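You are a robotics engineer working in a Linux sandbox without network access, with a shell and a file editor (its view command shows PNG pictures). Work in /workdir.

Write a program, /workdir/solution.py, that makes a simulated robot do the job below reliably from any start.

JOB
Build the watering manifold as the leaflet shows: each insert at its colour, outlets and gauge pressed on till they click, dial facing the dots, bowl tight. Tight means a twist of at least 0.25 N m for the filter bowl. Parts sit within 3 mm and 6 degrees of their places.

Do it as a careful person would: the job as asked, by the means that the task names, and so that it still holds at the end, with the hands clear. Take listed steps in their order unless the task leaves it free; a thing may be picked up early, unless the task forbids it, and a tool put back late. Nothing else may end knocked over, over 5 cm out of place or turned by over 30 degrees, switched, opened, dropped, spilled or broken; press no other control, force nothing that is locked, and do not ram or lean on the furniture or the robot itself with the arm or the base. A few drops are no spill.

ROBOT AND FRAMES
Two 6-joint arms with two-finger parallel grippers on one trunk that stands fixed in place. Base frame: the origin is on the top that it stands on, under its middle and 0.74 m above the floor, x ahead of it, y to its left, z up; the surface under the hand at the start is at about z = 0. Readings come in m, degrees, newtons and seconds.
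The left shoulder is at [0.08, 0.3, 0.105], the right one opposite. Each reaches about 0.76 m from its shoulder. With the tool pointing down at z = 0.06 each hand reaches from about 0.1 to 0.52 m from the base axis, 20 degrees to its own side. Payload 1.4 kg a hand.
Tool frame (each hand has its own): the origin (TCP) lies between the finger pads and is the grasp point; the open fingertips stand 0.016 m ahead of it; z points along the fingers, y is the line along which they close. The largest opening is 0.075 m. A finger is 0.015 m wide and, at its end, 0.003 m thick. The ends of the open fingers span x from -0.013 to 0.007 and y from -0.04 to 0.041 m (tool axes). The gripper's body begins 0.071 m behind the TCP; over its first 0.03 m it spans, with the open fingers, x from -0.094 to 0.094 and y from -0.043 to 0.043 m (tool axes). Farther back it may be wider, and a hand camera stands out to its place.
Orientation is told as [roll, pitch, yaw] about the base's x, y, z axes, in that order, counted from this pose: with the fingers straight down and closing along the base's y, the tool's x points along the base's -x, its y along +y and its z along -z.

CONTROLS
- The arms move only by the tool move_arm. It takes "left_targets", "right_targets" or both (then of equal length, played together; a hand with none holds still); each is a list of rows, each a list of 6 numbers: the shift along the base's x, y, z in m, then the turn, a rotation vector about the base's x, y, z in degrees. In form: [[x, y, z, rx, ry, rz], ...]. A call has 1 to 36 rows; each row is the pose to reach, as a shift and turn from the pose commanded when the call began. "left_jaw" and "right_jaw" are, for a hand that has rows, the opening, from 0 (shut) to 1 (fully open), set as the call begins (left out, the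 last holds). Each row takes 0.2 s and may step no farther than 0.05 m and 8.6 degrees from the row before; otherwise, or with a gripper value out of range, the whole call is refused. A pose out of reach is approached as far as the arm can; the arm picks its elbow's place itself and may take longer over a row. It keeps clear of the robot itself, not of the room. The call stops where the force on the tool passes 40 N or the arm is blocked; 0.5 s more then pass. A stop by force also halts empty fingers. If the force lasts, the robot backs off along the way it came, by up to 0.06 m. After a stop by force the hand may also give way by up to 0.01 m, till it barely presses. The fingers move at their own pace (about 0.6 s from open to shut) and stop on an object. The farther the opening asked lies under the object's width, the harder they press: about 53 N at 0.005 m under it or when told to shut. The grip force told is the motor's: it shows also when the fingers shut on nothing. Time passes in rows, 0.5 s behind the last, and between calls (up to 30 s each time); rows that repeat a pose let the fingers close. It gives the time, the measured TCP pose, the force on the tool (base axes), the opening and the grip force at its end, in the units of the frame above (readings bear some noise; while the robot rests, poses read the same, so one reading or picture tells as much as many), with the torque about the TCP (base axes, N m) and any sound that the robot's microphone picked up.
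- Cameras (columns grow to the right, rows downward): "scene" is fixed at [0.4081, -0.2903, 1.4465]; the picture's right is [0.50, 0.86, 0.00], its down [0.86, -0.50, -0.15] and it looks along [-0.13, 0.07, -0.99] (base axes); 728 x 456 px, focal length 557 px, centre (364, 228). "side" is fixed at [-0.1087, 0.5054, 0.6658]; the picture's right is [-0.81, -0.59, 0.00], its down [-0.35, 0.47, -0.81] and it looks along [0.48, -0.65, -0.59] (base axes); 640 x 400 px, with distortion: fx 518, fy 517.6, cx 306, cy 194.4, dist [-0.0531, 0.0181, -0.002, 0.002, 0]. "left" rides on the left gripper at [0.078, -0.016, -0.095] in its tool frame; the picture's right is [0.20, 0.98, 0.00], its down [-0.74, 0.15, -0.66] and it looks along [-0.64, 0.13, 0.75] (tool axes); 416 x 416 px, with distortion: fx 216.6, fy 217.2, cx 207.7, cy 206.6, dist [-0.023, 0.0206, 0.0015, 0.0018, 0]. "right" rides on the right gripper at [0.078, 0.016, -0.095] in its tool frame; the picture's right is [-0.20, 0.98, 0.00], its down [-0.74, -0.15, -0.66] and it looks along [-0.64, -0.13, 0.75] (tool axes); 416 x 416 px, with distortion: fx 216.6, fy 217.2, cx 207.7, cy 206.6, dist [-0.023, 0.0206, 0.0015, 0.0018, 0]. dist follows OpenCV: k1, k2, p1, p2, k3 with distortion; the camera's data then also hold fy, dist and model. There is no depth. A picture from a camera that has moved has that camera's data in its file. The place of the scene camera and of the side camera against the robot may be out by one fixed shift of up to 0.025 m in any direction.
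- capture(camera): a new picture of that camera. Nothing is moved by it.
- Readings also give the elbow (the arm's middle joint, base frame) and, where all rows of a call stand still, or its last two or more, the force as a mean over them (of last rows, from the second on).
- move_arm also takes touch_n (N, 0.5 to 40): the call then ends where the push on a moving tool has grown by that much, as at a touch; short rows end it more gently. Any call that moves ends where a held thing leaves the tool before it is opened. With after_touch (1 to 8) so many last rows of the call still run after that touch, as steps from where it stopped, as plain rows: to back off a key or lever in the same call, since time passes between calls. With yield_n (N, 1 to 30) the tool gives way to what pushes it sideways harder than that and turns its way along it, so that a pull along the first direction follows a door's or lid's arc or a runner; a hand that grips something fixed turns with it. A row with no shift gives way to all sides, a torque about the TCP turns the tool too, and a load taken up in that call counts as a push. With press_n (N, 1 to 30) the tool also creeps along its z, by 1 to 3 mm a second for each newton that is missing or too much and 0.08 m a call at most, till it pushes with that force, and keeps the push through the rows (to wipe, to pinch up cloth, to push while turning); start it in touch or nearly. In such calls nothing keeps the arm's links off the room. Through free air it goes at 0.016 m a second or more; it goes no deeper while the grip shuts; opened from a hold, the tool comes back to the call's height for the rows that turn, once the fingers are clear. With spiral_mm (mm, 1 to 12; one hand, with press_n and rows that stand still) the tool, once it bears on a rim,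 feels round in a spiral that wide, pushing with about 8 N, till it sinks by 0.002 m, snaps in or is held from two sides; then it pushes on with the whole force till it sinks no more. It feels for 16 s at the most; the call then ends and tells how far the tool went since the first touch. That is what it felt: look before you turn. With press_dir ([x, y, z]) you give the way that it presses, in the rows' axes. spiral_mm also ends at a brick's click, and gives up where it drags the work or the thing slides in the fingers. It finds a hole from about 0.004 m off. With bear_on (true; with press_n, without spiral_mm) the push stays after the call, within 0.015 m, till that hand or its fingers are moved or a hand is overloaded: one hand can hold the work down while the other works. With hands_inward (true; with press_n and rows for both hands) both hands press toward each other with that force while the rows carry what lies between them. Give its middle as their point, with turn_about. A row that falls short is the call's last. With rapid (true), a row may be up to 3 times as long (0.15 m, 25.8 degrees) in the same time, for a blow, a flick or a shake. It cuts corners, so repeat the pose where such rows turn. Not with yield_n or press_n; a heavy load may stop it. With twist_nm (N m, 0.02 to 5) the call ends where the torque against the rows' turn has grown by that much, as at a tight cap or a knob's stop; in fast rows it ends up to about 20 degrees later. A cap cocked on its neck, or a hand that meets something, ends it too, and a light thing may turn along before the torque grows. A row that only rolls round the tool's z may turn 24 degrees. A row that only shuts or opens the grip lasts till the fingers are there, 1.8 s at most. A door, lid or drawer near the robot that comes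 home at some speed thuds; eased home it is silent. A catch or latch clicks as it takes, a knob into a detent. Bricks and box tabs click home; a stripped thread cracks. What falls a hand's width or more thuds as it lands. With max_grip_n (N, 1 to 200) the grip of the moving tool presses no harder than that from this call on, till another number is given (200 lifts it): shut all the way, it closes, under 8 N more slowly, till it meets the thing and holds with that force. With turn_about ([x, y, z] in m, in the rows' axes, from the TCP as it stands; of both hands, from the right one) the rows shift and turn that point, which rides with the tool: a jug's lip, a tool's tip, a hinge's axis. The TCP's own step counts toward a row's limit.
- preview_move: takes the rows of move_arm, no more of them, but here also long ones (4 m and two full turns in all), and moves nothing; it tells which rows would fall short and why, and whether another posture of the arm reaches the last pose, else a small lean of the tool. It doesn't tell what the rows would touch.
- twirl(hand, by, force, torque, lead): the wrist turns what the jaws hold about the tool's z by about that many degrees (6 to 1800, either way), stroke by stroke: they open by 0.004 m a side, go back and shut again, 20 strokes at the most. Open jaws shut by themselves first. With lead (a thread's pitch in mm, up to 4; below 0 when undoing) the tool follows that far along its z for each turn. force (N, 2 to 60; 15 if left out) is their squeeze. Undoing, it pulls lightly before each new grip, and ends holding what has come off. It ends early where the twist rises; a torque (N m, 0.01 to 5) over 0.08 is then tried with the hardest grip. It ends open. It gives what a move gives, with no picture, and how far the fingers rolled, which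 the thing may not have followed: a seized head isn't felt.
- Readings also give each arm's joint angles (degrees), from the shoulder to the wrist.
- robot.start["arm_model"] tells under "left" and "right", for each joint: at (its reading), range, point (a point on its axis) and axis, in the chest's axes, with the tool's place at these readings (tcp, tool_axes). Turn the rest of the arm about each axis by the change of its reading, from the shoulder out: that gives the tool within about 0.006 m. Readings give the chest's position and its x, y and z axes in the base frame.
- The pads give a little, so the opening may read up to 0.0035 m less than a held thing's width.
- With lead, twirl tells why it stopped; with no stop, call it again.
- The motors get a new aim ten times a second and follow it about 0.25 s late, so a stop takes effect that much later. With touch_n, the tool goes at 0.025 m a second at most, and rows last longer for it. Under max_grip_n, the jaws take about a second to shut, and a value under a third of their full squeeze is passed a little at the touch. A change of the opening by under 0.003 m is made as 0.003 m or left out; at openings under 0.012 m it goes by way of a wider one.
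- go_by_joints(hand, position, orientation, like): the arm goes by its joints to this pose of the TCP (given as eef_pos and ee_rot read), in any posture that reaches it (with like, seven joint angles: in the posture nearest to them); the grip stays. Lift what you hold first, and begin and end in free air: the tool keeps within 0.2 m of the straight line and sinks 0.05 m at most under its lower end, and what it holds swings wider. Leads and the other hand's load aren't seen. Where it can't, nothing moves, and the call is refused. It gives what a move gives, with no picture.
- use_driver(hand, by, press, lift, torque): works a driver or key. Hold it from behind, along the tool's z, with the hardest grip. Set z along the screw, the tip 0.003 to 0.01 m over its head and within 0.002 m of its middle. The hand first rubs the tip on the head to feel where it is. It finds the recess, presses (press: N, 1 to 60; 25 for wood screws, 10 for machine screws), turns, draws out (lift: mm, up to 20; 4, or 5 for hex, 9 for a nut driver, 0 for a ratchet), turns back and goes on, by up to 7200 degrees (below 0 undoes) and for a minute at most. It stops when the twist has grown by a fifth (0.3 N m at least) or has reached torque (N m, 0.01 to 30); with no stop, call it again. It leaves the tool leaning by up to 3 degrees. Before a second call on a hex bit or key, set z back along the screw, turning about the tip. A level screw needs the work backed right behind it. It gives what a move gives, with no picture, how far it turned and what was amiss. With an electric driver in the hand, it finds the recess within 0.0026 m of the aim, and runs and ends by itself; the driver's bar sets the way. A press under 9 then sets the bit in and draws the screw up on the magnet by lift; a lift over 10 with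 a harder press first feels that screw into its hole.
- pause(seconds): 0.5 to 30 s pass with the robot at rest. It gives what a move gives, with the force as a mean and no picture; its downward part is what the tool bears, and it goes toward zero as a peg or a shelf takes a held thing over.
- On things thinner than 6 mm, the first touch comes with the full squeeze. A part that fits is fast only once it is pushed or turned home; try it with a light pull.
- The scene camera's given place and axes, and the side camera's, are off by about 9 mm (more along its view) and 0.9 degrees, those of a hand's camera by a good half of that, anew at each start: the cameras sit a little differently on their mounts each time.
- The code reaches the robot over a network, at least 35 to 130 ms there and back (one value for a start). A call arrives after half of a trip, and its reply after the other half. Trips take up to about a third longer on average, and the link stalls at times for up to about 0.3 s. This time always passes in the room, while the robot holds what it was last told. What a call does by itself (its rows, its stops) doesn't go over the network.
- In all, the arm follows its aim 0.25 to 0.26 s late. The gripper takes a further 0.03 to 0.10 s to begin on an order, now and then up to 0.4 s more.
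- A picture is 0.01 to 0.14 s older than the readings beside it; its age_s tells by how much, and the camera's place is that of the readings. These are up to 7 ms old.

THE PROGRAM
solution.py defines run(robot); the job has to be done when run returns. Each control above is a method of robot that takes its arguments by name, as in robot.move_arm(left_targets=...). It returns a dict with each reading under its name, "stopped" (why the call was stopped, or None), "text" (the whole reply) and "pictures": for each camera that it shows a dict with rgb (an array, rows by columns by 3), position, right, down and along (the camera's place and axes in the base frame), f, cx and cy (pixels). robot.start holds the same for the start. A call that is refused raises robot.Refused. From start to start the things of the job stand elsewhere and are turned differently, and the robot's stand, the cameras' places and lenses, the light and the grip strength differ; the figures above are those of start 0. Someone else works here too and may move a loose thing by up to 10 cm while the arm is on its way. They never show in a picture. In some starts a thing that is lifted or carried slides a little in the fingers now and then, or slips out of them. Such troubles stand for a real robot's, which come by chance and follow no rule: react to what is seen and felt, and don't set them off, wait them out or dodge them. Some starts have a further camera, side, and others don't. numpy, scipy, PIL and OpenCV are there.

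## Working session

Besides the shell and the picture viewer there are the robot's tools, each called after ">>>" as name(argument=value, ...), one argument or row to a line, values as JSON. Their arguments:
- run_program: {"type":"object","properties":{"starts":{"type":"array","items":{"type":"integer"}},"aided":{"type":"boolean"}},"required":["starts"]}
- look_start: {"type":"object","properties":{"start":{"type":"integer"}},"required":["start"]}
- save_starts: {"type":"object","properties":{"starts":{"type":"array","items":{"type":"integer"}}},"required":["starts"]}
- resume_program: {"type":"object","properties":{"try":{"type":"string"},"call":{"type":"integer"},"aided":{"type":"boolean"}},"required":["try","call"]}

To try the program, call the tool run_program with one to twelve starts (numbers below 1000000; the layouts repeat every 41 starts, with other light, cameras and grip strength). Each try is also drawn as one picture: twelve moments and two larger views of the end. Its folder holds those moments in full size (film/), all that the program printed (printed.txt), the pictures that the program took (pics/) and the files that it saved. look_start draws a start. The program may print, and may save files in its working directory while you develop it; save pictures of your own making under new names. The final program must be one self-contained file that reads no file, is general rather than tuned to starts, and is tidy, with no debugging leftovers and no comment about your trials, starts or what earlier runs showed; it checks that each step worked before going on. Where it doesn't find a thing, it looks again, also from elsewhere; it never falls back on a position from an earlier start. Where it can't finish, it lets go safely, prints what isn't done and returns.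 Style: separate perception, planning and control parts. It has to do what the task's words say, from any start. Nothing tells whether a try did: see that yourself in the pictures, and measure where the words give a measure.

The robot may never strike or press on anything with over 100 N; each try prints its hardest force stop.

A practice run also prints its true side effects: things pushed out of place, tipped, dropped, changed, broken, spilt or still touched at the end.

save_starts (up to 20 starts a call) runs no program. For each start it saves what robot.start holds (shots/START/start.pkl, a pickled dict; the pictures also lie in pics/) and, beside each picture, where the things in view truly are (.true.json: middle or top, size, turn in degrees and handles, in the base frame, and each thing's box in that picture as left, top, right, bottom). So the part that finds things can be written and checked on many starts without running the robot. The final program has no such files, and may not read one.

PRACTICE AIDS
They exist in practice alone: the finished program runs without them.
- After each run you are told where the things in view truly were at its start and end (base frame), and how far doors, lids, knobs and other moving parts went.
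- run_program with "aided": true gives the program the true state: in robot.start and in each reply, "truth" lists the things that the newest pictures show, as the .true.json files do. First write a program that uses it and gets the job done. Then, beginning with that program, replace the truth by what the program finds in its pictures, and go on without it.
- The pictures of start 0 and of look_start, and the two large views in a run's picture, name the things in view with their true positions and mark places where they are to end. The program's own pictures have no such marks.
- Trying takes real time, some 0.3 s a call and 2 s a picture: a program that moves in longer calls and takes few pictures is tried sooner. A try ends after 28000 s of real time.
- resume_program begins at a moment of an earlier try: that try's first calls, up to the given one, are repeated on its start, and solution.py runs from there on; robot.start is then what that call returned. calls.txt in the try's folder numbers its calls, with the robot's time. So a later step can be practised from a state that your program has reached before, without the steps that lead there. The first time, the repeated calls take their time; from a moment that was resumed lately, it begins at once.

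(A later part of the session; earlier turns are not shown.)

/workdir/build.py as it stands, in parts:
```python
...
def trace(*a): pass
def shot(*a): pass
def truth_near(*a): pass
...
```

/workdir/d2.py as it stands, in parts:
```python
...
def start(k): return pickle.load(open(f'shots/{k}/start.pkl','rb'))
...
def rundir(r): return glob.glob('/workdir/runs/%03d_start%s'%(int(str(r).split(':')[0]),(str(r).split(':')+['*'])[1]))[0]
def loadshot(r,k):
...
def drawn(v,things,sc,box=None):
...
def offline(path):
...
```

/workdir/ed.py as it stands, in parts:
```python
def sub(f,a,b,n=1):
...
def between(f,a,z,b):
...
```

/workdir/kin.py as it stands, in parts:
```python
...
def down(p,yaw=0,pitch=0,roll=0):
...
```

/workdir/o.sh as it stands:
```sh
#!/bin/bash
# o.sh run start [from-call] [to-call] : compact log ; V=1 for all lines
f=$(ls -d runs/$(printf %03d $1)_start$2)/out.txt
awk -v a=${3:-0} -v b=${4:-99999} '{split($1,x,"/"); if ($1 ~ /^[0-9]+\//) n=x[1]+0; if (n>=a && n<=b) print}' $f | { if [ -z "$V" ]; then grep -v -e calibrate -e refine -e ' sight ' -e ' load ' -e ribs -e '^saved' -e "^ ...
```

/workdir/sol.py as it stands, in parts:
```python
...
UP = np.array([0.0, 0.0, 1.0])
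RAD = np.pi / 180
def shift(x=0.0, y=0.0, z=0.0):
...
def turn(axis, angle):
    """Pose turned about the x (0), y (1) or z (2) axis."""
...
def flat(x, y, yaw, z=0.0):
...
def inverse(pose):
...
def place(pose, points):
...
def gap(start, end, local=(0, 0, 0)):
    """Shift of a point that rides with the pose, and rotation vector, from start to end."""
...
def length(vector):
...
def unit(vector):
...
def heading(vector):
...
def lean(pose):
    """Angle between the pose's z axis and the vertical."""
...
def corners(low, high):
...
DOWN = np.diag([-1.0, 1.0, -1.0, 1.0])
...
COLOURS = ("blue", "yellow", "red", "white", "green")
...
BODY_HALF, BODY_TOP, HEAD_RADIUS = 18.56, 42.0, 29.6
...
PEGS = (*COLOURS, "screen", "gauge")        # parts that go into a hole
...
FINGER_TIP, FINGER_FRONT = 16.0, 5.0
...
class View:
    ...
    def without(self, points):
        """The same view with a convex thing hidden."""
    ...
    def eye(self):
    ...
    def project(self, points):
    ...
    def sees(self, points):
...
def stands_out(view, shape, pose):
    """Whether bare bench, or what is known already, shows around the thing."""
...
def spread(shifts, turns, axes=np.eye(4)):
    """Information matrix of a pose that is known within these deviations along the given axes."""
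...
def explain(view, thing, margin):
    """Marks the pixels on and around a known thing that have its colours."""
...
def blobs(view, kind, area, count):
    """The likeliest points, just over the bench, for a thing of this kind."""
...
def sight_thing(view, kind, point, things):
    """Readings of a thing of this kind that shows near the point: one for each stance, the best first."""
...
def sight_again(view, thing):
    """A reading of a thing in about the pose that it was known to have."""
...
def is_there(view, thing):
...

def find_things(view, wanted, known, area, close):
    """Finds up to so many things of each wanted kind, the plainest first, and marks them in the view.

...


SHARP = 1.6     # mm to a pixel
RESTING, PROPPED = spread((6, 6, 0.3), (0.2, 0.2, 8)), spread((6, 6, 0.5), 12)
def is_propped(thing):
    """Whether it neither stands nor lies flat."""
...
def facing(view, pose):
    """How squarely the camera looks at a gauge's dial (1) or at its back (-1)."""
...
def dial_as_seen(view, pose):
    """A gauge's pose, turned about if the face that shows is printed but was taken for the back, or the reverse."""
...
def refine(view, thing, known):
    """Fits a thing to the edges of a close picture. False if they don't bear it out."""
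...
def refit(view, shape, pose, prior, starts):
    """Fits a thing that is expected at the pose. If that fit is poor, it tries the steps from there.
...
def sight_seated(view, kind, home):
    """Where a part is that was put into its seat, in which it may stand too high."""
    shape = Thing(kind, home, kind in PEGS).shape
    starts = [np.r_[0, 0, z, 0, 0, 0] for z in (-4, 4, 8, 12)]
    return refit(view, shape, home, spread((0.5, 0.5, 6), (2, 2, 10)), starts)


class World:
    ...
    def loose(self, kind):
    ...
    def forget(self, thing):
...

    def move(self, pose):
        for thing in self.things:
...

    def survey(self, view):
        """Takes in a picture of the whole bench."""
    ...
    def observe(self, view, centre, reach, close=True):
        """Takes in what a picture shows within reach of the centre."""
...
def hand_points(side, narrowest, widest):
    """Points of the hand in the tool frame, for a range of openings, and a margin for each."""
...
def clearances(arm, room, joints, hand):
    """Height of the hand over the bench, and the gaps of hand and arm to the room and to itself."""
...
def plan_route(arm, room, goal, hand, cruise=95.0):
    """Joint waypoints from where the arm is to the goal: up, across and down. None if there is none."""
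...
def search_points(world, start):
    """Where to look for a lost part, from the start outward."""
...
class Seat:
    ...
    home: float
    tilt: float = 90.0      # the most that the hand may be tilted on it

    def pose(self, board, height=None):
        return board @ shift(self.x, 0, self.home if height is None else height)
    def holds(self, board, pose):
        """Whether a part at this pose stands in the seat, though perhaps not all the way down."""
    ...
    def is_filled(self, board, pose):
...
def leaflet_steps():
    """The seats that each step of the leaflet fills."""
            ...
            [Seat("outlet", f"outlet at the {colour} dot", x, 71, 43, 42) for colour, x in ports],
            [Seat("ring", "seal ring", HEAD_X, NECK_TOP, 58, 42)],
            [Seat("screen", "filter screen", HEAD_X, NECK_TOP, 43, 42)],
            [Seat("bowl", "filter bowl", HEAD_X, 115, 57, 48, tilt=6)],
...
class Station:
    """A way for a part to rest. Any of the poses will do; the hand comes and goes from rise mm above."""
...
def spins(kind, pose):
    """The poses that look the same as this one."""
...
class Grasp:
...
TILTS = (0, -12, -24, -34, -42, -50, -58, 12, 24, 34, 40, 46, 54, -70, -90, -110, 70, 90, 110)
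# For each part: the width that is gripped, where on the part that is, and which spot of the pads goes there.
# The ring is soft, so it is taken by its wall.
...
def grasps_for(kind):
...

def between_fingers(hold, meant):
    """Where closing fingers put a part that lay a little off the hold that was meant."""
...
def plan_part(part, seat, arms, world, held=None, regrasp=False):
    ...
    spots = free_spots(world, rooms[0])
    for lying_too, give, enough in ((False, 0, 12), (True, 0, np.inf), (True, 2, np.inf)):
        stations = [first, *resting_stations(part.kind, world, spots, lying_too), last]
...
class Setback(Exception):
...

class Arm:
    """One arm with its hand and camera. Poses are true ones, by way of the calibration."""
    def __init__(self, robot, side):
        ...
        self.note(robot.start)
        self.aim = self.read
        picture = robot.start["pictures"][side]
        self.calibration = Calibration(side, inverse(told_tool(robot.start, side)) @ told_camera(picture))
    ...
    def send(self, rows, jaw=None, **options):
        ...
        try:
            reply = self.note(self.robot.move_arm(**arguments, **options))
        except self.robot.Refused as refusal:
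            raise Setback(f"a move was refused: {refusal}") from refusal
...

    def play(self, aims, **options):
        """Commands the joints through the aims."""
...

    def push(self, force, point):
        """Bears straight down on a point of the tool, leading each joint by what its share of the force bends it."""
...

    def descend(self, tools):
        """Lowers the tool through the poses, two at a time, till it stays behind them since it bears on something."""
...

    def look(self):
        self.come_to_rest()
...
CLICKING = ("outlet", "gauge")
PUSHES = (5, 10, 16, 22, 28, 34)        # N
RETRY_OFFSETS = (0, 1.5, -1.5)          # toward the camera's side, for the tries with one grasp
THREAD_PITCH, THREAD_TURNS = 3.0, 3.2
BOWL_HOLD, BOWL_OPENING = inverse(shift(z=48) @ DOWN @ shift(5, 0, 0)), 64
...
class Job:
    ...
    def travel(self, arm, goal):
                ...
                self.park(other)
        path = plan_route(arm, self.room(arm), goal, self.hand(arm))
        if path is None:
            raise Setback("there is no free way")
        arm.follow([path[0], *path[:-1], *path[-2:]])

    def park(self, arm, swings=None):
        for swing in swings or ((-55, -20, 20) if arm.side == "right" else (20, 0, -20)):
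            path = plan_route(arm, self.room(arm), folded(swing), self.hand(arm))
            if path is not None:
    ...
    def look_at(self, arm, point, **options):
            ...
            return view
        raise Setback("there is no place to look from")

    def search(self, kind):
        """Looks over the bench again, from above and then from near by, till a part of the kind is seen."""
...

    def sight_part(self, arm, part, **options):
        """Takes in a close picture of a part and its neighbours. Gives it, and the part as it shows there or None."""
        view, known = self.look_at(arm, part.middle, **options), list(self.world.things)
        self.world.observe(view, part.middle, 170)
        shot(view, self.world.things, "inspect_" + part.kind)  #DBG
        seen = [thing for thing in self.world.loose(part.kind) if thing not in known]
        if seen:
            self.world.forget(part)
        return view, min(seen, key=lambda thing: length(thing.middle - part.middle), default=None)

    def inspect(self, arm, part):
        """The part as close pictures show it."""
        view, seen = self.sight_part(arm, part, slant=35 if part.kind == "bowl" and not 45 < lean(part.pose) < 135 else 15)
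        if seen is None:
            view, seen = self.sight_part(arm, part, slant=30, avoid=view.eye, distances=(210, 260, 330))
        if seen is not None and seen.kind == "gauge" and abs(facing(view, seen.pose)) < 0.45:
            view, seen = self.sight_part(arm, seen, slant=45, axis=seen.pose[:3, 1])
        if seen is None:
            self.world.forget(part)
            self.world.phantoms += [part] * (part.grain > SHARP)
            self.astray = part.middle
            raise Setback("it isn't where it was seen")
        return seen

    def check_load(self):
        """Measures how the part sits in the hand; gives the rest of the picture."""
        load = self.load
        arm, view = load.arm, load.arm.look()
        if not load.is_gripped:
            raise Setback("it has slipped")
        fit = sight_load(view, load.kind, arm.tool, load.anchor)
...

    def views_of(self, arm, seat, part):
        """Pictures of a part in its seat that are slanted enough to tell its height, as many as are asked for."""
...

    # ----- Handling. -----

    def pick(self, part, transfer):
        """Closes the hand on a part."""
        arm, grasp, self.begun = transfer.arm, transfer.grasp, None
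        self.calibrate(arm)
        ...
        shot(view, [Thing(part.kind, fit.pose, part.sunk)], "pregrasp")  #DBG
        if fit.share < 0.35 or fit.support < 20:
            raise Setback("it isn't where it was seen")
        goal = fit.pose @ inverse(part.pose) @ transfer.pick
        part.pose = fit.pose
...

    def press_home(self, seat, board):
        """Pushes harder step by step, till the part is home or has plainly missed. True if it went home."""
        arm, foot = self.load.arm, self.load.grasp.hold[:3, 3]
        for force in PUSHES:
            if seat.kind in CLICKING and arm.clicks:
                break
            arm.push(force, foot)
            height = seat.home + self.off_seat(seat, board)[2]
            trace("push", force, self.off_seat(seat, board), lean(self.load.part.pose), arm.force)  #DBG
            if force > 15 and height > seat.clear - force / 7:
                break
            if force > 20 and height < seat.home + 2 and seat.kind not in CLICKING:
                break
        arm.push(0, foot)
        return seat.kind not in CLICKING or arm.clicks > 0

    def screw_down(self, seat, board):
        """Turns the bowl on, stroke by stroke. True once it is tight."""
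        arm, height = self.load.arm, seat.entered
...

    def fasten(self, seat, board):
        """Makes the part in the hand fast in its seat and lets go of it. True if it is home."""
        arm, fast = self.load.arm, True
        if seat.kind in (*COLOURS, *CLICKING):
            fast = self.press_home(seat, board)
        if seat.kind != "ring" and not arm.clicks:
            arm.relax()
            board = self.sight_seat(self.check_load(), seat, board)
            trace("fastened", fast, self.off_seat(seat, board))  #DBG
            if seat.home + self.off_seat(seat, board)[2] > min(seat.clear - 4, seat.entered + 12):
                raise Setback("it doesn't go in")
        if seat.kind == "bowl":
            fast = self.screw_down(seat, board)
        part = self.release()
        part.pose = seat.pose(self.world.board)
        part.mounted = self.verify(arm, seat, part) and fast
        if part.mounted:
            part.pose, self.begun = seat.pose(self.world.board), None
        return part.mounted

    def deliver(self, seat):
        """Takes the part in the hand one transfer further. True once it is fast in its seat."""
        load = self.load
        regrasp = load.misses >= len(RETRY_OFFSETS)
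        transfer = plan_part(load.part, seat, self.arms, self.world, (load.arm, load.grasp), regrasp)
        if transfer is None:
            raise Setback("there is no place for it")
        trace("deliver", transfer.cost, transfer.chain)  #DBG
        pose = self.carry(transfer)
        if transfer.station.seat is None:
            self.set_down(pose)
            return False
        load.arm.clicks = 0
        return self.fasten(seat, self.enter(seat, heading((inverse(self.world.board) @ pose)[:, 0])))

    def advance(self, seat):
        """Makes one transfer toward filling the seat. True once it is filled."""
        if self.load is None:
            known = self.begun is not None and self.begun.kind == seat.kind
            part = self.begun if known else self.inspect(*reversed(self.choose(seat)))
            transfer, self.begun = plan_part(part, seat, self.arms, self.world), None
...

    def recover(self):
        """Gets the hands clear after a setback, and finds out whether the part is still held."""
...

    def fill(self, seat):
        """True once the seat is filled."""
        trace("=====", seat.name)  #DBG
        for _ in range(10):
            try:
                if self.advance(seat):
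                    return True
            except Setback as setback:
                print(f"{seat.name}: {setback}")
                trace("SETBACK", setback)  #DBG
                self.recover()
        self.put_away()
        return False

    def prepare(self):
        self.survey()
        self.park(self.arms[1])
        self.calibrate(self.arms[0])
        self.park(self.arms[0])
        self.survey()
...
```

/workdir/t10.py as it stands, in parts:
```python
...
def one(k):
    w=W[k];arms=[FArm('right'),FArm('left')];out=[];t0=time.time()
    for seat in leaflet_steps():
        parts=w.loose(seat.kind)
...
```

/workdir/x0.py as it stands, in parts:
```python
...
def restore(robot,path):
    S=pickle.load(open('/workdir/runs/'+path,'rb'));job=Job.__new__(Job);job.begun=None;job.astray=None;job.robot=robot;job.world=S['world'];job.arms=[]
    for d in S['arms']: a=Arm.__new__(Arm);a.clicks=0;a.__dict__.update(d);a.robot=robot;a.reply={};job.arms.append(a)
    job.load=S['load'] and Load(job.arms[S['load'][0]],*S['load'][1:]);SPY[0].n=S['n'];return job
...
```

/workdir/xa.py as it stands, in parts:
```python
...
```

```bash
cd /workdir && cat > why.py <<'E'
# why.py run:start shot kind : plan for the part as seen in that shot
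from d2 import *
import sys
def setup(r,k,kind):
    v,th=loadshot(r,k);d=rundir(r);f=max(glob.glob(d+'/state_*.pkl'),key=lambda f:(lambda n:n if n<=v.n else -1)(pickle.load(open(f,'rb'))['n']))
    job=offline(f.split('runs/')[1]);job.world.things=th
    part=min(job.world.loose(kind),key=lambda t:length(v.project(t.middle)-v.centre+(0,70))+t.grain*20)
    seat=[s for ss in leaflet_steps() for s in ss if s.kind==kind and not any(t.mounted and t.kind==kind and length(t.pose[:2,3]-s.pose(job.world.board)[:2,3])<5 for t in th)][0]
    return v,job,part,seat
if __name__=='__main__':
    v,job,part,seat=setup(*sys.argv[1:4]);print(part.middle,lean(part.pose),part.share)
    print([(t.kind,t.middle.round().tolist(),round(lean(t.pose)),round(t.grain,1)) for t in job.world.things if length(t.middle-part.middle)<110])
    t0=time.time();tr=plan_part(part,seat,job.arms,job.world);print(tr and (tr.cost,tr.chain),time.time()-t0)
    arm=job.arms[0];room=job.room(arm,part);G=grasps_for(part.kind);T,J,C=posture_costs(arm,Station(spins(part.kind,part.pose)),G);rows=[]
    for g,k in zip(*np.nonzero(np.isfinite(C))):
        h,gaps=clearances(arm,room,J[g,k],hand_points('right',G[g].width,G[g].opening));rows.append((round(min(h+1,gaps.min()),1),round(h,1),round(gaps.min(),1),round(G[g].tilt),G[g].opening,G[g].hold[:3,3].round().tolist()))
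    for r in sorted(rows,reverse=True)[:6]: print(*r)
    cv2.imwrite('v/a.png',drawn(v,job.world.things,2))
E
ls runs/026_start8/p*inspect_white.jpg; python3 why.py 26:2 125 gauge; cp v/a.png v/b.png; python3 why.py 26:8 $(ls runs/026_start8/p*inspect_white.jpg | head -1 | sed 's/.*p0*\([0-9]*\)_insp.*/\1/') white; python3 -c "
import cv2,numpy as np;cv2.imwrite('v/a.png',cv2.resize(np.hstack([cv2.imread('v/b.png'),cv2.imread('v/a.png')]),None,fx=.8,fy=.8))"
```

```text
runs/026_start8/p027_inspect_white.jpg
runs/026_start8/p028_inspect_white.jpg
runs/026_start8/p029_inspect_white.jpg
[ 421.62 -257.09    9.92] 89.93103413545137 0.6928571428571428
[('board', [348.0, -295.0, 30.0], 0, 1.0), ('blue', [357.0, -270.0, 57.0], 0, 1.0), ('yellow', [357.0, -320.0, 57.0], 0, 1.0), ('outlet', [357.0, -270.0, 69.0], 0, 1.0), ('outlet', [357.0, -320.0, 69.0], 0, 1.0), ('holder', [459.0, -223.0, 11.0], 0, np.float64(0.8)), ('gauge', [422.0, -257.0, 10.0], 90, np.float64(0.8))]
None 1.9307727813720703
-4.1 3.1 -4.1 -70 51 [43.0, 0.0, 28.0]
-4.2 3.8 -4.2 70 51 [-41.0, 0.0, 28.0]
-4.4 5.6 -4.4 -90 51 [46.0, 0.0, 13.0]
-5.3 3.1 -5.3 -70 57 [43.0, 0.0, 28.0]
-5.7 3.8 -5.7 70 57 [-41.0, 0.0, 28.0]
-5.7 1.4 -5.7 -70 51 [41.0, 0.0, 25.0]
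[ 418.52 -434.24   20.03] 0.009375456591866714 0.9534883720930233
[('strip', [418.0, -438.0, 9.0], 0, np.float64(0.9)), ('white', [419.0, -434.0, 20.0], 0, np.float64(0.9)), ('screen', [484.0, -364.0, 35.0], 0, np.float64(0.8))]
(np.float64(2.588685839804752), [('r', 0, 0)]) 0.22899651527404785
7.5 25.5 7.5 0 30 [1.0, 0.0, 36.0]
7.5 25.5 7.5 0 30 [1.0, 0.0, 36.0]
7.5 25.5 7.5 0 30 [1.0, 0.0, 36.0]
7.5 25.5 7.5 0 30 [1.0, 0.0, 36.0]
7.5 25.5 7.5 0 30 [1.0, 0.0, 36.0]
7.5 25.5 7.5 0 30 [1.0, 0.0, 36.0]
```

View /workdir/v/a.png

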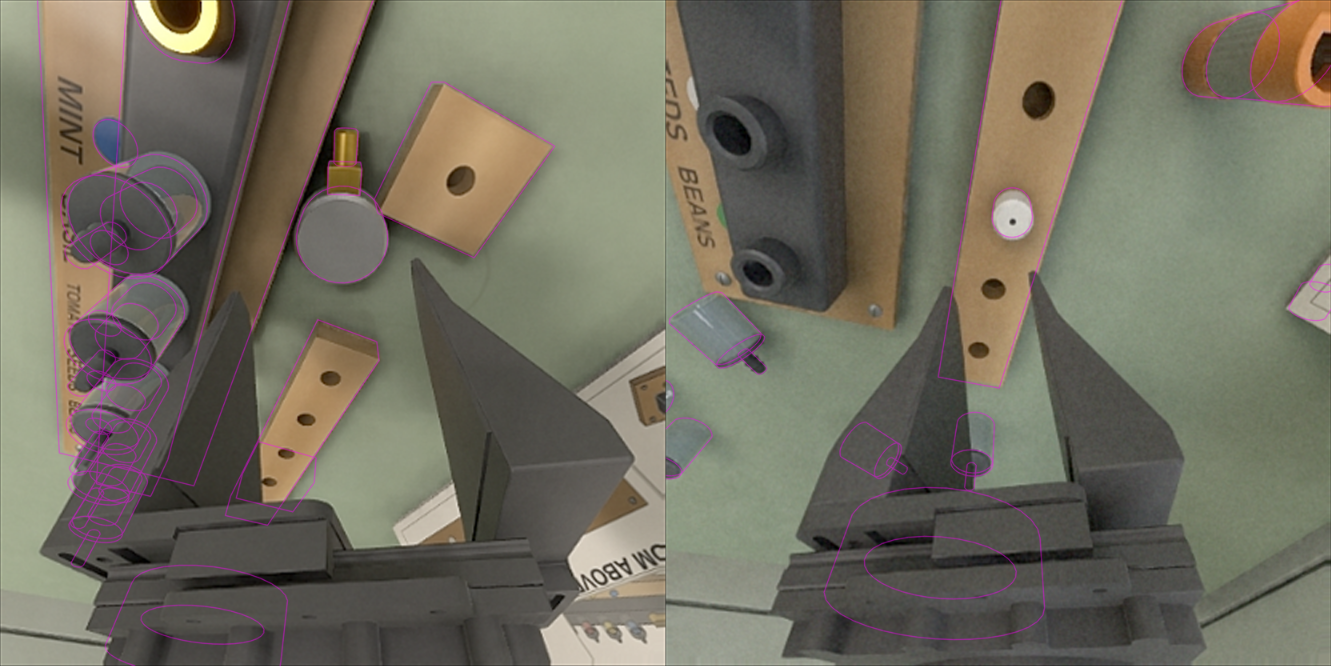

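```bash
cd /workdir && python3 - <<'E'
from d2 import *
last=None
for f in sorted(glob.glob('runs/026_start2/p*.pkl')):
    if 'inspect' in f or 'survey' in f:
        th=pickle.load(open(f,'rb'))[2];s=[(t.kind,t.middle.round()[:2].tolist(),round(heading(t.pose[:,0])),round(float(t.grain),1),round(t.share,2)) for t in th if t.kind in('strip','holder')]
        if s!=last: print(f[-25:],s)
        last=s
E
V=1 ./o.sh 26 8 165 177 | head -30
```

```text
26_start2/p001_survey.pkl [('strip', [452.0, -455.0], 87, 2.0, 0.0), ('holder', [457.0, -242.0], 0, 1.9, 0.0)]
26_start2/p002_survey.pkl [('strip', [454.0, -439.0], 87, 2.0, 0.0), ('holder', [459.0, -226.0], 0, 1.9, 0.0)]
2/p011_inspect_yellow.pkl [('strip', [454.0, -439.0], 87, 2.0, 0.0), ('holder', [461.0, -224.0], 0, 0.8, 0.96)]
art2/p019_inspect_red.pkl [('strip', [454.0, -439.0], 87, 2.0, 0.0), ('holder', [461.0, -224.0], 0, 0.8, 0.96), ('holder', [462.0, -478.0], 0, 0.9, 0.42)]
t2/p035_inspect_green.pkl [('holder', [461.0, -224.0], 0, 0.8, 0.96), ('holder', [462.0, -478.0], 0, 0.9, 0.42), ('strip', [455.0, -434.0], 90, 0.9, 0.97)]
2/p089_inspect_outlet.pkl [('holder', [461.0, -224.0], 0, 0.8, 0.96), ('holder', [462.0, -478.0], 0, 0.9, 0.42), ('strip', [454.0, -437.0], 90, 1.2, 0.9)]
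t2/p125_inspect_gauge.pkl [('holder', [462.0, -478.0], 0, 0.9, 0.42), ('strip', [456.0, -434.0], 90, 1.3, 0.88), ('holder', [459.0, -223.0], 0, 0.8, 0.9)]
t2/p126_inspect_gauge.pkl [('holder', [462.0, -478.0], 0, 0.9, 0.42), ('strip', [455.0, -435.0], 90, 1.3, 0.95), ('holder', [460.0, -224.0], 0, 0.8, 0.87)]
t2/p127_inspect_gauge.pkl [('holder', [462.0, -478.0], 0, 0.9, 0.42), ('strip', [455.0, -436.0], 90, 1.3, 0.86), ('holder', [460.0, -225.0], 0, 0.8, 0.92)]
t2/p128_inspect_gauge.pkl [('holder', [462.0, -478.0], 0, 0.9, 0.42), ('strip', [455.0, -437.0], 90, 1.3, 0.86), ('holder', [460.0, -225.0], 0, 0.8, 0.91)]
t2/p129_inspect_gauge.pkl [('holder', [462.0, -478.0], 0, 0.9, 0.42), ('strip', [455.0, -436.0], 90, 1.3, 0.86), ('holder', [460.0, -225.0], 0, 0.8, 0.93)]
t2/p130_inspect_gauge.pkl [('holder', [462.0, -478.0], 0, 0.9, 0.42), ('strip', [456.0, -436.0], 90, 1.3, 0.93), ('holder', [460.0, -225.0], 0, 0.8, 0.93)]
t2/p131_inspect_gauge.pkl [('holder', [462.0, -478.0], 0, 0.9, 0.42), ('strip', [455.0, -435.0], 90, 1.3, 0.88), ('holder', [459.0, -225.0], 0, 0.8, 0.93)]
t2/p132_inspect_gauge.pkl [('holder', [462.0, -478.0], 0, 0.9, 0.42), ('strip', [456.0, -436.0], 90, 1.3, 0.82), ('holder', [460.0, -225.0], 0, 0.8, 0.95)]
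t2/p133_inspect_gauge.pkl [('holder', [462.0, -478.0], 0, 0.9, 0.42), ('strip', [456.0, -436.0], 90, 1.3, 0.89), ('holder', [460.0, -225.0], 0, 0.8, 0.94)]
t2/p134_inspect_gauge.pkl [('holder', [462.0, -478.0], 0, 0.9, 0.42), ('strip', [456.0, -436.0], 90, 1.3, 0.9), ('holder', [460.0, -225.0], 0, 0.8, 0.92)]
t2/p135_inspect_gauge.pkl [('holder', [462.0, -478.0], 0, 0.9, 0.42), ('strip', [456.0, -435.0], 90, 1.3, 0.78), ('holder', [460.0, -225.0], 0, 0.8, 0.92)]
t2/p136_inspect_gauge.pkl [('holder', [462.0, -478.0], 0, 0.9, 0.42), ('strip', [456.0, -436.0], 90, 1.3, 0.93), ('holder', [459.0, -225.0], 0, 0.8, 0.85)]
t2/p137_inspect_gauge.pkl [('holder', [462.0, -478.0], 0, 0.9, 0.42), ('strip', [456.0, -435.0], 90, 1.3, 0.88), ('holder', [460.0, -225.0], 0, 0.8, 0.94)]
t2/p138_inspect_gauge.pkl [('holder', [462.0, -478.0], 0, 0.9, 0.42), ('strip', [455.0, -436.0], 90, 1.3, 0.9), ('holder', [460.0, -225.0], 0, 0.8, 0.95)]
t2/p139_inspect_gauge.pkl [('holder', [462.0, -478.0], 0, 0.9, 0.42), ('strip', [456.0, -436.0], 90, 1.3, 0.9), ('holder', [460.0, -225.0], 0, 0.8, 0.93)]
t2/p140_inspect_gauge.pkl [('holder', [462.0, -478.0], 0, 0.9, 0.42), ('strip', [455.0, -436.0], 90, 1.3, 0.88), ('holder', [460.0, -225.0], 0, 0.8, 0.88)]
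t2/p141_inspect_gauge.pkl [('holder', [462.0, -478.0], 0, 0.9, 0.42), ('strip', [455.0, -436.0], 90, 1.3, 0.89), ('holder', [460.0, -225.0], 0, 0.8, 0.93)]
t2/p142_inspect_gauge.pkl [('holder', [462.0, -478.0], 0, 0.9, 0.42), ('strip', [455.0, -436.0], 90, 1.3, 0.88), ('holder', [460.0, -225.0], 0, 0.8, 0.93)]
t2/p143_inspect_gauge.pkl [('holder', [462.0, -478.0], 0, 0.9, 0.42), ('strip', [456.0, -436.0], 90, 1.3, 0.91), ('holder', [460.0, -225.0], 0, 0.8, 0.9)]
t2/p144_inspect_gauge.pkl [('holder', [462.0, -478.0], 0, 0.9, 0.42), ('strip', [455.0, -435.0], 90, 1.3, 0.88), ('holder', [459.0, -225.0], 0, 0.8, 0.93)]
165/220s sight (176 0.926 [-1.3 -0.6 1.2 0.1 0.3 -0.2])
165/220s verify red insert [0.2 0 -0.6 0.2 -0.1 -2.1] 46 0.92 ((insert [342 -375 58.] 0 -92))
saved red_insert 165
165/220s ===== white insert
169/226s refine holder [419.6 -486.3 11.] lean 0 0 False 12 0.154
169/226s refine holder [419.6 -486.3 11.] lean 0 0 False 12 0.154
169/226s refine outlet [271.1 -554.2 14.8] lean 90 90 False 82 0.739
169/226s refine screen [485.5 -364 35.] lean 0 0 False 135 0.906
169/226s refine white [593.4 -440.3 8.5] lean 90 90 False 16 0.444
169/226s refine white [591.3 -444.6 14.] lean 0 0 False 9 0.273
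169/226s refine white [587.5 -438.5 13.7] lean 40 40 False 14 0.424
169/226s refine white [597.5 -447.6 14.] lean 180 180 False 11 0.344
white insert: the hand can't get at it
169/226s SETBACK the hand can't get at it
177/243s refine screen [480.9 -365.1 35.] lean 0 0 False 154 0.901
177/243s refine screen [481.1 -365.7 35.1] lean 0 0 False 151 0.883
Traceback (most recent call last):
 File "solution.py", line 40, in run
 try: main(robot)
 ~~~~^^^^^^^
 File "solution.py", line 48, in main
 sol.run(robot)
 ~~~~~~~^^^^^^^
 File "/workdir/sol.py", line 2472, in run
 job.build(steps)
 ~~~~~~~~~^^^^^^^
 File "/workdir/sol.py", line 2456, in build
 if seat in seats and self.load is None and self.fill(seat):
 ~~~~~~~~~^^^^^^
 File "/workdir/sol.py", line 2435, in fill
```

```bash
cd /workdir && python3 - <<'E'
from ed import *
between('c','def find_things(','SHARP = 1.6','''def best_reading(view, things, known, close):
    """The likeliest of several readings of one thing, or None. In a close picture it is the edges that choose."""
    rivals = [Thing(thing.kind, thing.pose, thing.sunk, grain=length(thing.middle - view.eye) / view.focal[0])
              for thing in things if is_there(view, thing) and stands_out(view, thing.shape, thing.pose)]
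    rivals = [thing for thing in rivals if not close or thing.grain < SHARP and refine(view, thing, known)]
    return max(rivals, key=lambda thing: thing.share + 0.05 * (thing is rivals[0]) - 0.1 * is_propped(thing), default=None)


def find_things(view, wanted, known, area, close):
    """Finds up to so many things of each wanted kind, the plainest first, and marks them in the view.

    A thing that a close picture bears out only weakly comes last, and counts only where one was expected.
    """
    found, weak, missing = [], [], dict(wanted)
    recalled = [sight_again(view, thing) for thing in known if close and thing.kind in wanted and not thing.mounted
                and thing.grain < SHARP and view.sees(thing.middle)[0]]

    def accept(thing):
        found.append(thing)
        missing[thing.kind] -= 1
        explain(view, thing, 1.5)

    for _ in range(2):
        groups = [sight_thing(view, kind, point, known)
                  for kind, count in missing.items() if count > 0 for point in blobs(view, kind, area, count + 2)]
        groups = sorted(filter(None, groups), key=lambda group: -group[0].score) + [[seen] for seen in recalled]
        for first, *others in ([seen.thing for seen in group] for group in groups):
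            others += [seen.thing for seen in recalled if seen.thing.kind == first.kind and seen.thing is not first
                       and length(view.project(seen.thing.middle) - view.project(first.middle)) < 15]
            thing = best_reading(view, [first, *others], known, close) if missing[first.kind] > 0 else None
            if thing is not None and close and thing.share < 0.6:
                weak.append(thing)
            elif thing is not None:
                accept(thing)
        if not found:
            break
    for thing in sorted(weak, key=lambda thing: -thing.share):
        expected = any(old.kind == thing.kind and length(old.middle - thing.middle) < 30 for old in known)
        if expected and missing[thing.kind] > 0 and is_there(view, thing):
            accept(thing)
    return found


''')
sub('c','''    shape = Thing(kind, home, kind in PEGS).shape
    starts = [np.r_[0, 0, z, 0, 0, 0] for z in (-4, 4, 8, 12)]
    return refit(view, shape, home, spread((0.5, 0.5, 6), (2, 2, 10)), starts)
''','''    starts = [np.r_[0, 0, z, 0, 0, yaw] for z in (0, -4, 4, 8, 12) for yaw in range(0, 180 if kind == "gauge" else 1, 22)]
    fit = refit(view, Thing(kind, home, kind in PEGS).shape, home, spread((0.5, 0.5, 6), (2, 2, 30)), starts)
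    if kind == "gauge" and abs(facing(view, fit.pose)) > 0.4:
        fit.pose = dial_as_seen(view, fit.pose)
    return fit
''')
sub('c','may stand too high."""','may stand too high, or turned."""')
# planning
between('d','# For each part: the width that is gripped','def between_fingers','''ACROSS = (-70, -90, -110, 70, 90, 110)
# For each part: the width that is gripped, where on the part that is, which spot of the pads goes there, and
# the hand's tilts. The ring is soft, so it is taken by its wall. The gauge's last grips get it out of corners.
GRIPS = {
    **dict.fromkeys(COLOURS, [(17, shift(z=z), pad, TILTS) for z, pad in ((20, PAD), (21, TIP), (24, TIP))]),
    "outlet": [(30, shift(z=z), pad, TILTS) for z, pad in ((26, PAD), (30, PAD), (22, DEEP), (28, TIP))],
    "ring": [(8.5, shift(0, y, 3), (0, FINGER_TIP), [0]) for y in (-23.7, 23.7)],
    "screen": [(24, shift(z=z), PAD, TILTS) for z in (56, 42)],
    "bowl": [(49, shift(z=z), pad, TILTS) for z, pad in ((52, PAD), (50, DEEP), (45, DEEPEST))],
    "gauge": [(20, flat(0, 0, spin, 45), PAD, TILTS) for spin in (0, 180)]
             + [(44, flat(0, 0, spin, 45), pad, TILTS) for spin in (90, -90) for pad in (PAD, TIP)]
             + [(44, shift(z=45) @ turn(1, skew) @ turn(2, spin), TIP, ACROSS)
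                for skew in (-50, -25, 25, 50) for spin in (90, -90)]
             + [(14, flat(0, 0, spin, 16), TIP, (90, 110)) for spin in (90, -90)],
}


@functools.lru_cache(maxsize=None)
def grasps_for(kind):
    grasps = []
    for rank, (width, spot, (x, z), tilts) in enumerate(GRIPS[kind]):
        for tilt, (slack, extra) in itertools.product(tilts, ((13, 0), (7, 0.8))):
            tool = spot @ DOWN @ turn(1, tilt) @ shift(-x, 0, -z)
            grasps.append(Grasp(inverse(tool), width, width + slack, extra + 0.1 * rank))
    return grasps


''')
sub('d','''    tilt: float = 90.0      # the most that the hand may be tilted on it
''','''    tilt: float = 90.0      # the most that the hand may be tilted on it
    fast: bool = False      # whether the part needs no more pushing or turning
''')
sub('d','NECK_TOP, 58, 42)','NECK_TOP, 58, 42, fast=True)')
sub('d','NECK_TOP, 43, 42)','NECK_TOP, 43, 42, fast=True)')
sub('d','(True, 0, np.inf), (True, 2, np.inf))','(True, 0, np.inf), (True, 2, np.inf), (True, 4, np.inf))')
# control
between('e','''        try:
            reply = self.note(self.robot.move_arm''','    def play(','''        lead = self.aim - self.read
        try:
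            reply = self.note(self.robot.move_arm(**arguments, **options))
        except self.robot.Refused as refusal:
            raise Setback(f"a move was refused: {refusal}") from refusal
        self.clicks += any(sound in str(reply.get("heard")) for sound in ("snap", "click"))
        if reply["stopped"]:
            self.aim, self.adrift = self.read, False
            raise Setback(f"the {self.side} arm was {reply['stopped']}")
        if any("out of reach" in key for key in reply):
            self.aim, self.adrift = self.read + lead, True
            raise Setback(f"the {self.side} arm fell short")

''')
sub('e','''        self.aim = self.read
        picture =''','''        self.aim = self.read        # the joint angles that are commanded
        self.adrift = False         # whether the aim is known only roughly
        picture =''')
between('e','    def push(','    def descend(','''    def bending(self, point):
        """How far each joint gives for each newton that a point of the tool bears straight down."""
        return -self.effects(point)[:, 2] / 1000 / RAD / STIFFNESS / RAD

    def push(self, force, point):
        """Bears straight down on a point of the tool, leading each joint by what it gives."""
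        bent = force * self.bending(point)
        aim = self.read + bent + PLAY * np.tanh(bent * RAD * STIFFNESS / 0.1)
        self.play(np.linspace(self.aim, aim, 4)[1:])

''')
sub('e','''    def look(self):''','''    def find_aim(self):
        """In free air the arm comes to rest where it is commanded."""
        if self.adrift:
            self.come_to_rest()
            self.aim, self.adrift = self.read, False

    def look(self):''')
# job
sub('f','PUSHES = (5, 10, 16, 22, 28, 34)        # N\n','PUSHES = (5, 10, 16, 22, 28, 34)        # N\nMOST_BEND = 17.0                        # of a joint in a push; for more, the part is taken again from above\n')
sub('f','''        path = plan_route(arm, self.room(arm), goal, self.hand(arm))
        if path is None:
            raise Setback("there is no free way")''','''        arm.find_aim()
        path = plan_route(arm, self.room(arm), goal, self.hand(arm))
        if path is None:
            raise Setback("there is no free way")''')
sub('f','''    def park(self, arm, swings=None):
''','''    def park(self, arm, swings=None):
        arm.find_aim()
''')
between('f','    def search(self','    def sight_part(','''    def search(self, seat):
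        """Looks for the seat's part: in the seat, from above, and then from near by all over the bench."""
        start, self.astray = self.world.board[:3, 3] if self.astray is None else self.astray, None
        if length((start - seat.pose(self.world.board)[:3, 3])[:2]) < 25 and start[2] > 0:
            with contextlib.suppress(Setback):
                return self.verify(self.nearest_arm(start), seat)
        self.astray = None
        for swings in (None, (35, 0)):
            self.park(self.arms[0], swings)
            self.park(self.arms[1])
            self.survey()
            if self.world.loose(seat.kind):
                return None
        for point in search_points(self.world, start * (1, 1, 0) + 15 * UP):
            with contextlib.suppress(Setback):
                view = self.look_at(self.nearest_arm(point), point, distances=(230, 280))
                self.world.observe(view, point, 220)
                shot(view, self.world.things, "search_" + seat.kind)  #DBG
            if self.world.loose(seat.kind):
                return None
        raise Setback("it isn't seen anywhere")

    def choose(self, seat):
        """The arm and the loose part with which the seat is easiest to fill."""
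        options = []
        for part in self.world.loose(seat.kind):
            transfer = plan_part(part, seat, self.arms, self.world)
            arm, cost = (transfer.arm, transfer.cost) if transfer else (self.nearest_arm(part.middle), 100)
            options.append((cost + 5 * part.setbacks, arm, part))
        return min(options, key=lambda option: option[0])[1:]

''')
between('f','    def sight_part(','    def check_load(','''    def sight_part(self, arm, part, **options):
        """Takes in a close picture of a part and its neighbours. Gives it, and the part as it shows there or None."""
        view, known = self.look_at(arm, part.middle, **options), list(self.world.things)
        self.world.observe(view, part.middle, 170)
        shot(view, self.world.things, "inspect_" + part.kind)  #DBG
        seen = min((thing for thing in self.world.loose(part.kind) if thing not in known),
                   key=lambda thing: length(thing.middle - part.middle), default=None)
        if seen is not None and (part not in self.world.things or length(seen.middle - part.middle) < 40):
            self.world.forget(part)
            return view, seen
        return view, None

    def inspect(self, arm, part):
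        """The part as close pictures show it."""
        seen = None
        try:
            view, seen = self.sight_part(arm, part, slant=35 if part.kind == "bowl" and not 45 < lean(part.pose) < 135 else 15)
            if seen is None:
                view, seen = self.sight_part(arm, part, slant=30, avoid=view.eye, distances=(210, 260, 330))
            if seen is not None and seen.kind == "gauge" and abs(facing(view, seen.pose)) < 0.45:
                view, seen = self.sight_part(arm, seen, slant=45, axis=seen.pose[:3, 1])
        except Unseen:
            pass
        if seen is None:
            self.world.doubt(part)
            self.astray = part.middle
            raise Setback("it isn't where it was seen")
        return seen

''')
sub('f','raise Setback("there is no place to look from")','raise Unseen("there is no place to look from")')
sub('e','''class Arm:''','''class Unseen(Setback):
    """No camera can be brought to show a place."""


class Arm:''')
sub('c','''    def move(self, pose):''','''    def doubt(self, thing):
        """Forgets a thing that close pictures didn't show, and keeps the overview from finding it again."""
        self.forget(thing)
        if thing.grain > SHARP:
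            self.phantoms.append(thing)

    def move(self, pose):''')
sub('f','options.append((cost + 5 * part.setbacks, arm, part))','options.append((cost, arm, part))')
between('f','    def views_of(','    # ----- Handling.','''    def views_of(self, arm, part):
        """Pictures of a part in its seat that are slanted enough to tell its height, as many as are asked for."""
        view = arm.look()
        sight = view.eye - part.middle
        if part.kind != "gauge" and length(sight) < 200 and unit(sight)[2] < np.cos(22 * RAD):
            yield view
        for _ in range(2):
            view = self.look_at(arm, part.middle, slant=50, avoid=view.eye, axis=self.world.board[:3, 1])
            yield view

    def verify(self, arm, seat, part=None):
        """Measures how a part stands in its seat."""
        self.world.forget(part)
        part, self.begun = Thing(seat.kind, seat.pose(self.world.board), seat.kind in PEGS), None
        self.world.things.append(part)
        try:
            for view in self.views_of(arm, part):
                board = self.sight_seat(view.without(part.points), seat, self.world.board)
                fit = sight_seated(view, seat.kind, seat.pose(board))
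                trace("verify", seat.name, gap(seat.pose(np.eye(4)), inverse(board) @ fit.pose), fit.support, fit.share, truth_near(fit.pose))  #DBG
                shot(view, [Thing(part.kind, fit.pose, part.kind in PEGS)], "verify")  #DBG
                if fit.share > 0.4:
                    part.pose, self.begun = self.world.board @ inverse(board) @ fit.pose, part
                    if seat.is_filled(self.world.board, part.pose):
                        break
        finally:
            if self.begun is None:
                self.world.forget(part)
                self.astray = part.middle
        if self.begun is None:
            raise Setback("it isn't seen in its place")

''')
between('f','    def press_home(','    def screw_down(','''    def press_home(self, seat, board):
        """Pushes harder step by step, till the part is home, has plainly missed, or the wrist can't bear more."""
        arm, foot = self.load.arm, self.load.grasp.hold[:3, 3]
        with contextlib.suppress(Setback):
            for force in np.unique(np.minimum(PUSHES, MOST_BEND / np.abs(arm.bending(foot)).max())):
                if seat.kind in CLICKING and arm.clicks:
                    break
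                arm.push(force, foot)
                height = seat.home + self.off_seat(seat, board)[2]
                trace("push", force, self.off_seat(seat, board), lean(self.load.part.pose), arm.force)  #DBG
                if force > 15 and height > seat.clear - force / 7:
                    break
                if force > 20 and height < seat.home + 2 and seat.kind not in CLICKING:
                    break
        arm.push(0, foot)
        seat.fast = seat.fast or seat.kind not in CLICKING or arm.clicks > 0

''')
between('f','    def fasten(','    def recover(','''    def fasten(self, seat, board):
        """Makes the part in the hand fast in its seat, lets go of it and looks at it."""
        arm = self.load.arm
        if seat.kind in (*COLOURS, *CLICKING):
            self.press_home(seat, board)
        else:
            arm.relax()
        if seat.kind != "ring" and not arm.clicks:
            board = self.sight_seat(self.check_load(), seat, board)
            trace("fastened", self.off_seat(seat, board))  #DBG
            if seat.home + self.off_seat(seat, board)[2] > min(seat.clear - 4, seat.entered + 14):
                raise Setback("it doesn't go in")
        if seat.kind == "bowl":
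            seat.fast = self.screw_down(seat, board)
        self.verify(arm, seat, self.release())

    def deliver(self, seat):
        """Takes the part in the hand to its seat, or to where it can be taken again in a better way."""
        load = self.load
        regrasp = load.misses >= len(RETRY_OFFSETS)
        transfer = plan_part(load.part, seat, self.arms, self.world, (load.arm, load.grasp), regrasp)
        if transfer is None:
            raise Setback("there is no place for it")
        trace("deliver", transfer.cost, transfer.chain)  #DBG
        pose = self.carry(transfer)
        if transfer.station.seat is None:
            self.set_down(pose)
        else:
            seat.fast, load.arm.clicks = seat.kind in ("ring", "screen"), 0
            self.fasten(seat, self.enter(seat, heading((inverse(self.world.board) @ pose)[:, 0])))

    def fetch(self, seat):
        """Picks up a part for the seat. One that stands in the seat already is made fast instead."""
        known = self.begun is not None and self.begun.kind == seat.kind
        part = self.begun if known else self.inspect(*self.choose(seat))
        transfer, self.begun = plan_part(part, seat, self.arms, self.world), None
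        if transfer is None:
            raise Setback("the hand can't get at it")
        trace("fetch", part.middle, lean(part.pose), transfer.cost, transfer.chain, transfer.grasp.hold[:3, 3], transfer.grasp.opening)  #DBG
        self.pick(part, transfer)
        if seat.holds(self.world.board, part.pose) and transfer.station.seat is not None:
            transfer.arm.clicks = 0
            self.fasten(seat, self.world.board)
        else:
            transfer.arm.line(shift(z=25) @ transfer.arm.tool, 6)
            self.check_load()

    def advance(self, seat):
        """Takes one step toward filling the seat. True once it is filled."""
        if self.load is not None:
            self.deliver(seat)
        elif self.astray is not None or not self.world.loose(seat.kind):
            self.search(seat)
        else:
            self.fetch(seat)
        part = self.begun
        if part is None or part.kind != seat.kind or not seat.fast or not seat.is_filled(self.world.board, part.pose):
            return False
        part.pose, part.mounted, self.begun = seat.pose(self.world.board), True, None
        return True

''')
between('f','    def fill(','    def prepare(','''    def fill(self, seat):
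        """True once the seat is filled."""
        trace("=====", seat.name)  #DBG
        setbacks = []
        for _ in range(30):
            try:
                if self.advance(seat):
                    return True
            except Setback as setback:
                print(f"{seat.name}: {setback}")
                trace("SETBACK", setback)  #DBG
                self.recover()
                setbacks.append(str(setback))
                if len(setbacks) > 3 and len(set(setbacks[-4:])) == 1 and self.load is None or len(setbacks) > 10:
                    break
        self.put_away()
        return False

''')
sub('f','''    def pick(self, part, transfer):
        """Closes the hand on a part."""
        arm, grasp, self.begun = transfer.arm, transfer.grasp, None''','''    def pick(self, part, transfer):
        """Closes the hand on a part."""
        arm, grasp = transfer.arm, transfer.grasp''')
sub('f','''        if fit.share < 0.35 or fit.support < 20:
            raise''','''        if fit.share < 0.35 or fit.support < 20:
            self.astray = part.middle if part.middle[2] > BODY_TOP else None
            raise''')
s=open('x0.py').read().replace("a.clicks=0;","a.clicks=0;a.adrift=False;");open('x0.py','w').write(s)
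s=open('t10.py').read().replace("for seat in leaflet_steps():","for seat in sum(leaflet_steps(),[]):");open('t10.py','w').write(s)
E
python3 build.py x0.py xa.py; python3 why.py 26:2 125 gauge | head -5; python3 t8.py | sort -n | grep -v '^[0-9]* [0-9.]*s *$' | cut -c1-150
```

```text
[ 421.62 -257.09    9.92] 89.93103413545137 0.6928571428571428
[('board', [348.0, -295.0, 30.0], 0, 1.0), ('blue', [357.0, -270.0, 57.0], 0, 1.0), ('yellow', [357.0, -320.0, 57.0], 0, 1.0), ('outlet', [357.0, -270.0, 69.0], 0, 1.0), ('outlet', [357.0, -320.0, 69.0], 0, 1.0), ('holder', [459.0, -223.0, 11.0], 0, np.float64(0.8)), ('gauge', [422.0, -257.0, 10.0], 90, np.float64(0.8))]
(np.float64(18.272740390531947), [('r', 90, 90), ('r', -58, 0), ('r', -24, 0)]) 4.735277414321899
-3.8 5.6 -3.8 90 51 [-28.0, 34.0, 13.0]
-4.1 3.1 -4.1 -70 51 [43.0, 0.0, 28.0]
0 2.9s no strip  -blue -yellow -white -screen -gauge
1 2.7s  -outlet
2 3.0s  -outlet -outlet
3 2.6s  -outlet -outlet
4 2.9s  -outlet
5 3.0s  -outlet -outlet -outlet ~gauge(90/0)
6 2.7s  -outlet
7 2.5s  ~red(0/0) -outlet
8 3.2s  -outlet -outlet -outlet -outlet
9 2.8s  ~white(0/90) -outlet -outlet -outlet -outlet
10 3.8s  -outlet -outlet
11 3.1s  -outlet -outlet -outlet ~gauge(90/0)
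12 2.8s  -outlet
13 3.5s  -outlet ~gauge(90/101)
15 2.6s  -outlet
16 2.8s  -outlet -outlet
18 2.4s  -outlet -outlet -outlet -outlet
19 2.9s  -screen -outlet
20 2.9s  -outlet -outlet -outlet
21 3.4s  ~red(0/0) ~green(0/0) -outlet -outlet -outlet
22 3.2s  -white -outlet -outlet FALSE white
23 3.0s  ~yellow(0/90) ~gauge(90/100)
25 2.3s  -outlet
26 3.1s  -outlet
27 2.6s  -yellow -green -screen -gauge
28 2.6s  ~red(0/0) -outlet
29 2.7s  -outlet -outlet
30 2.6s  -screen -outlet -outlet -outlet FALSE outlet FALSE outlet FALSE outlet
31 2.3s  -outlet
33 2.4s  -outlet -outlet
34 2.4s  -outlet
35 2.7s  -outlet
36 2.9s  ~white(0/36) -outlet -outlet
37 2.5s  -white -outlet FALSE white
38 2.6s  -outlet -outlet
39 2.5s  -outlet -outlet
```

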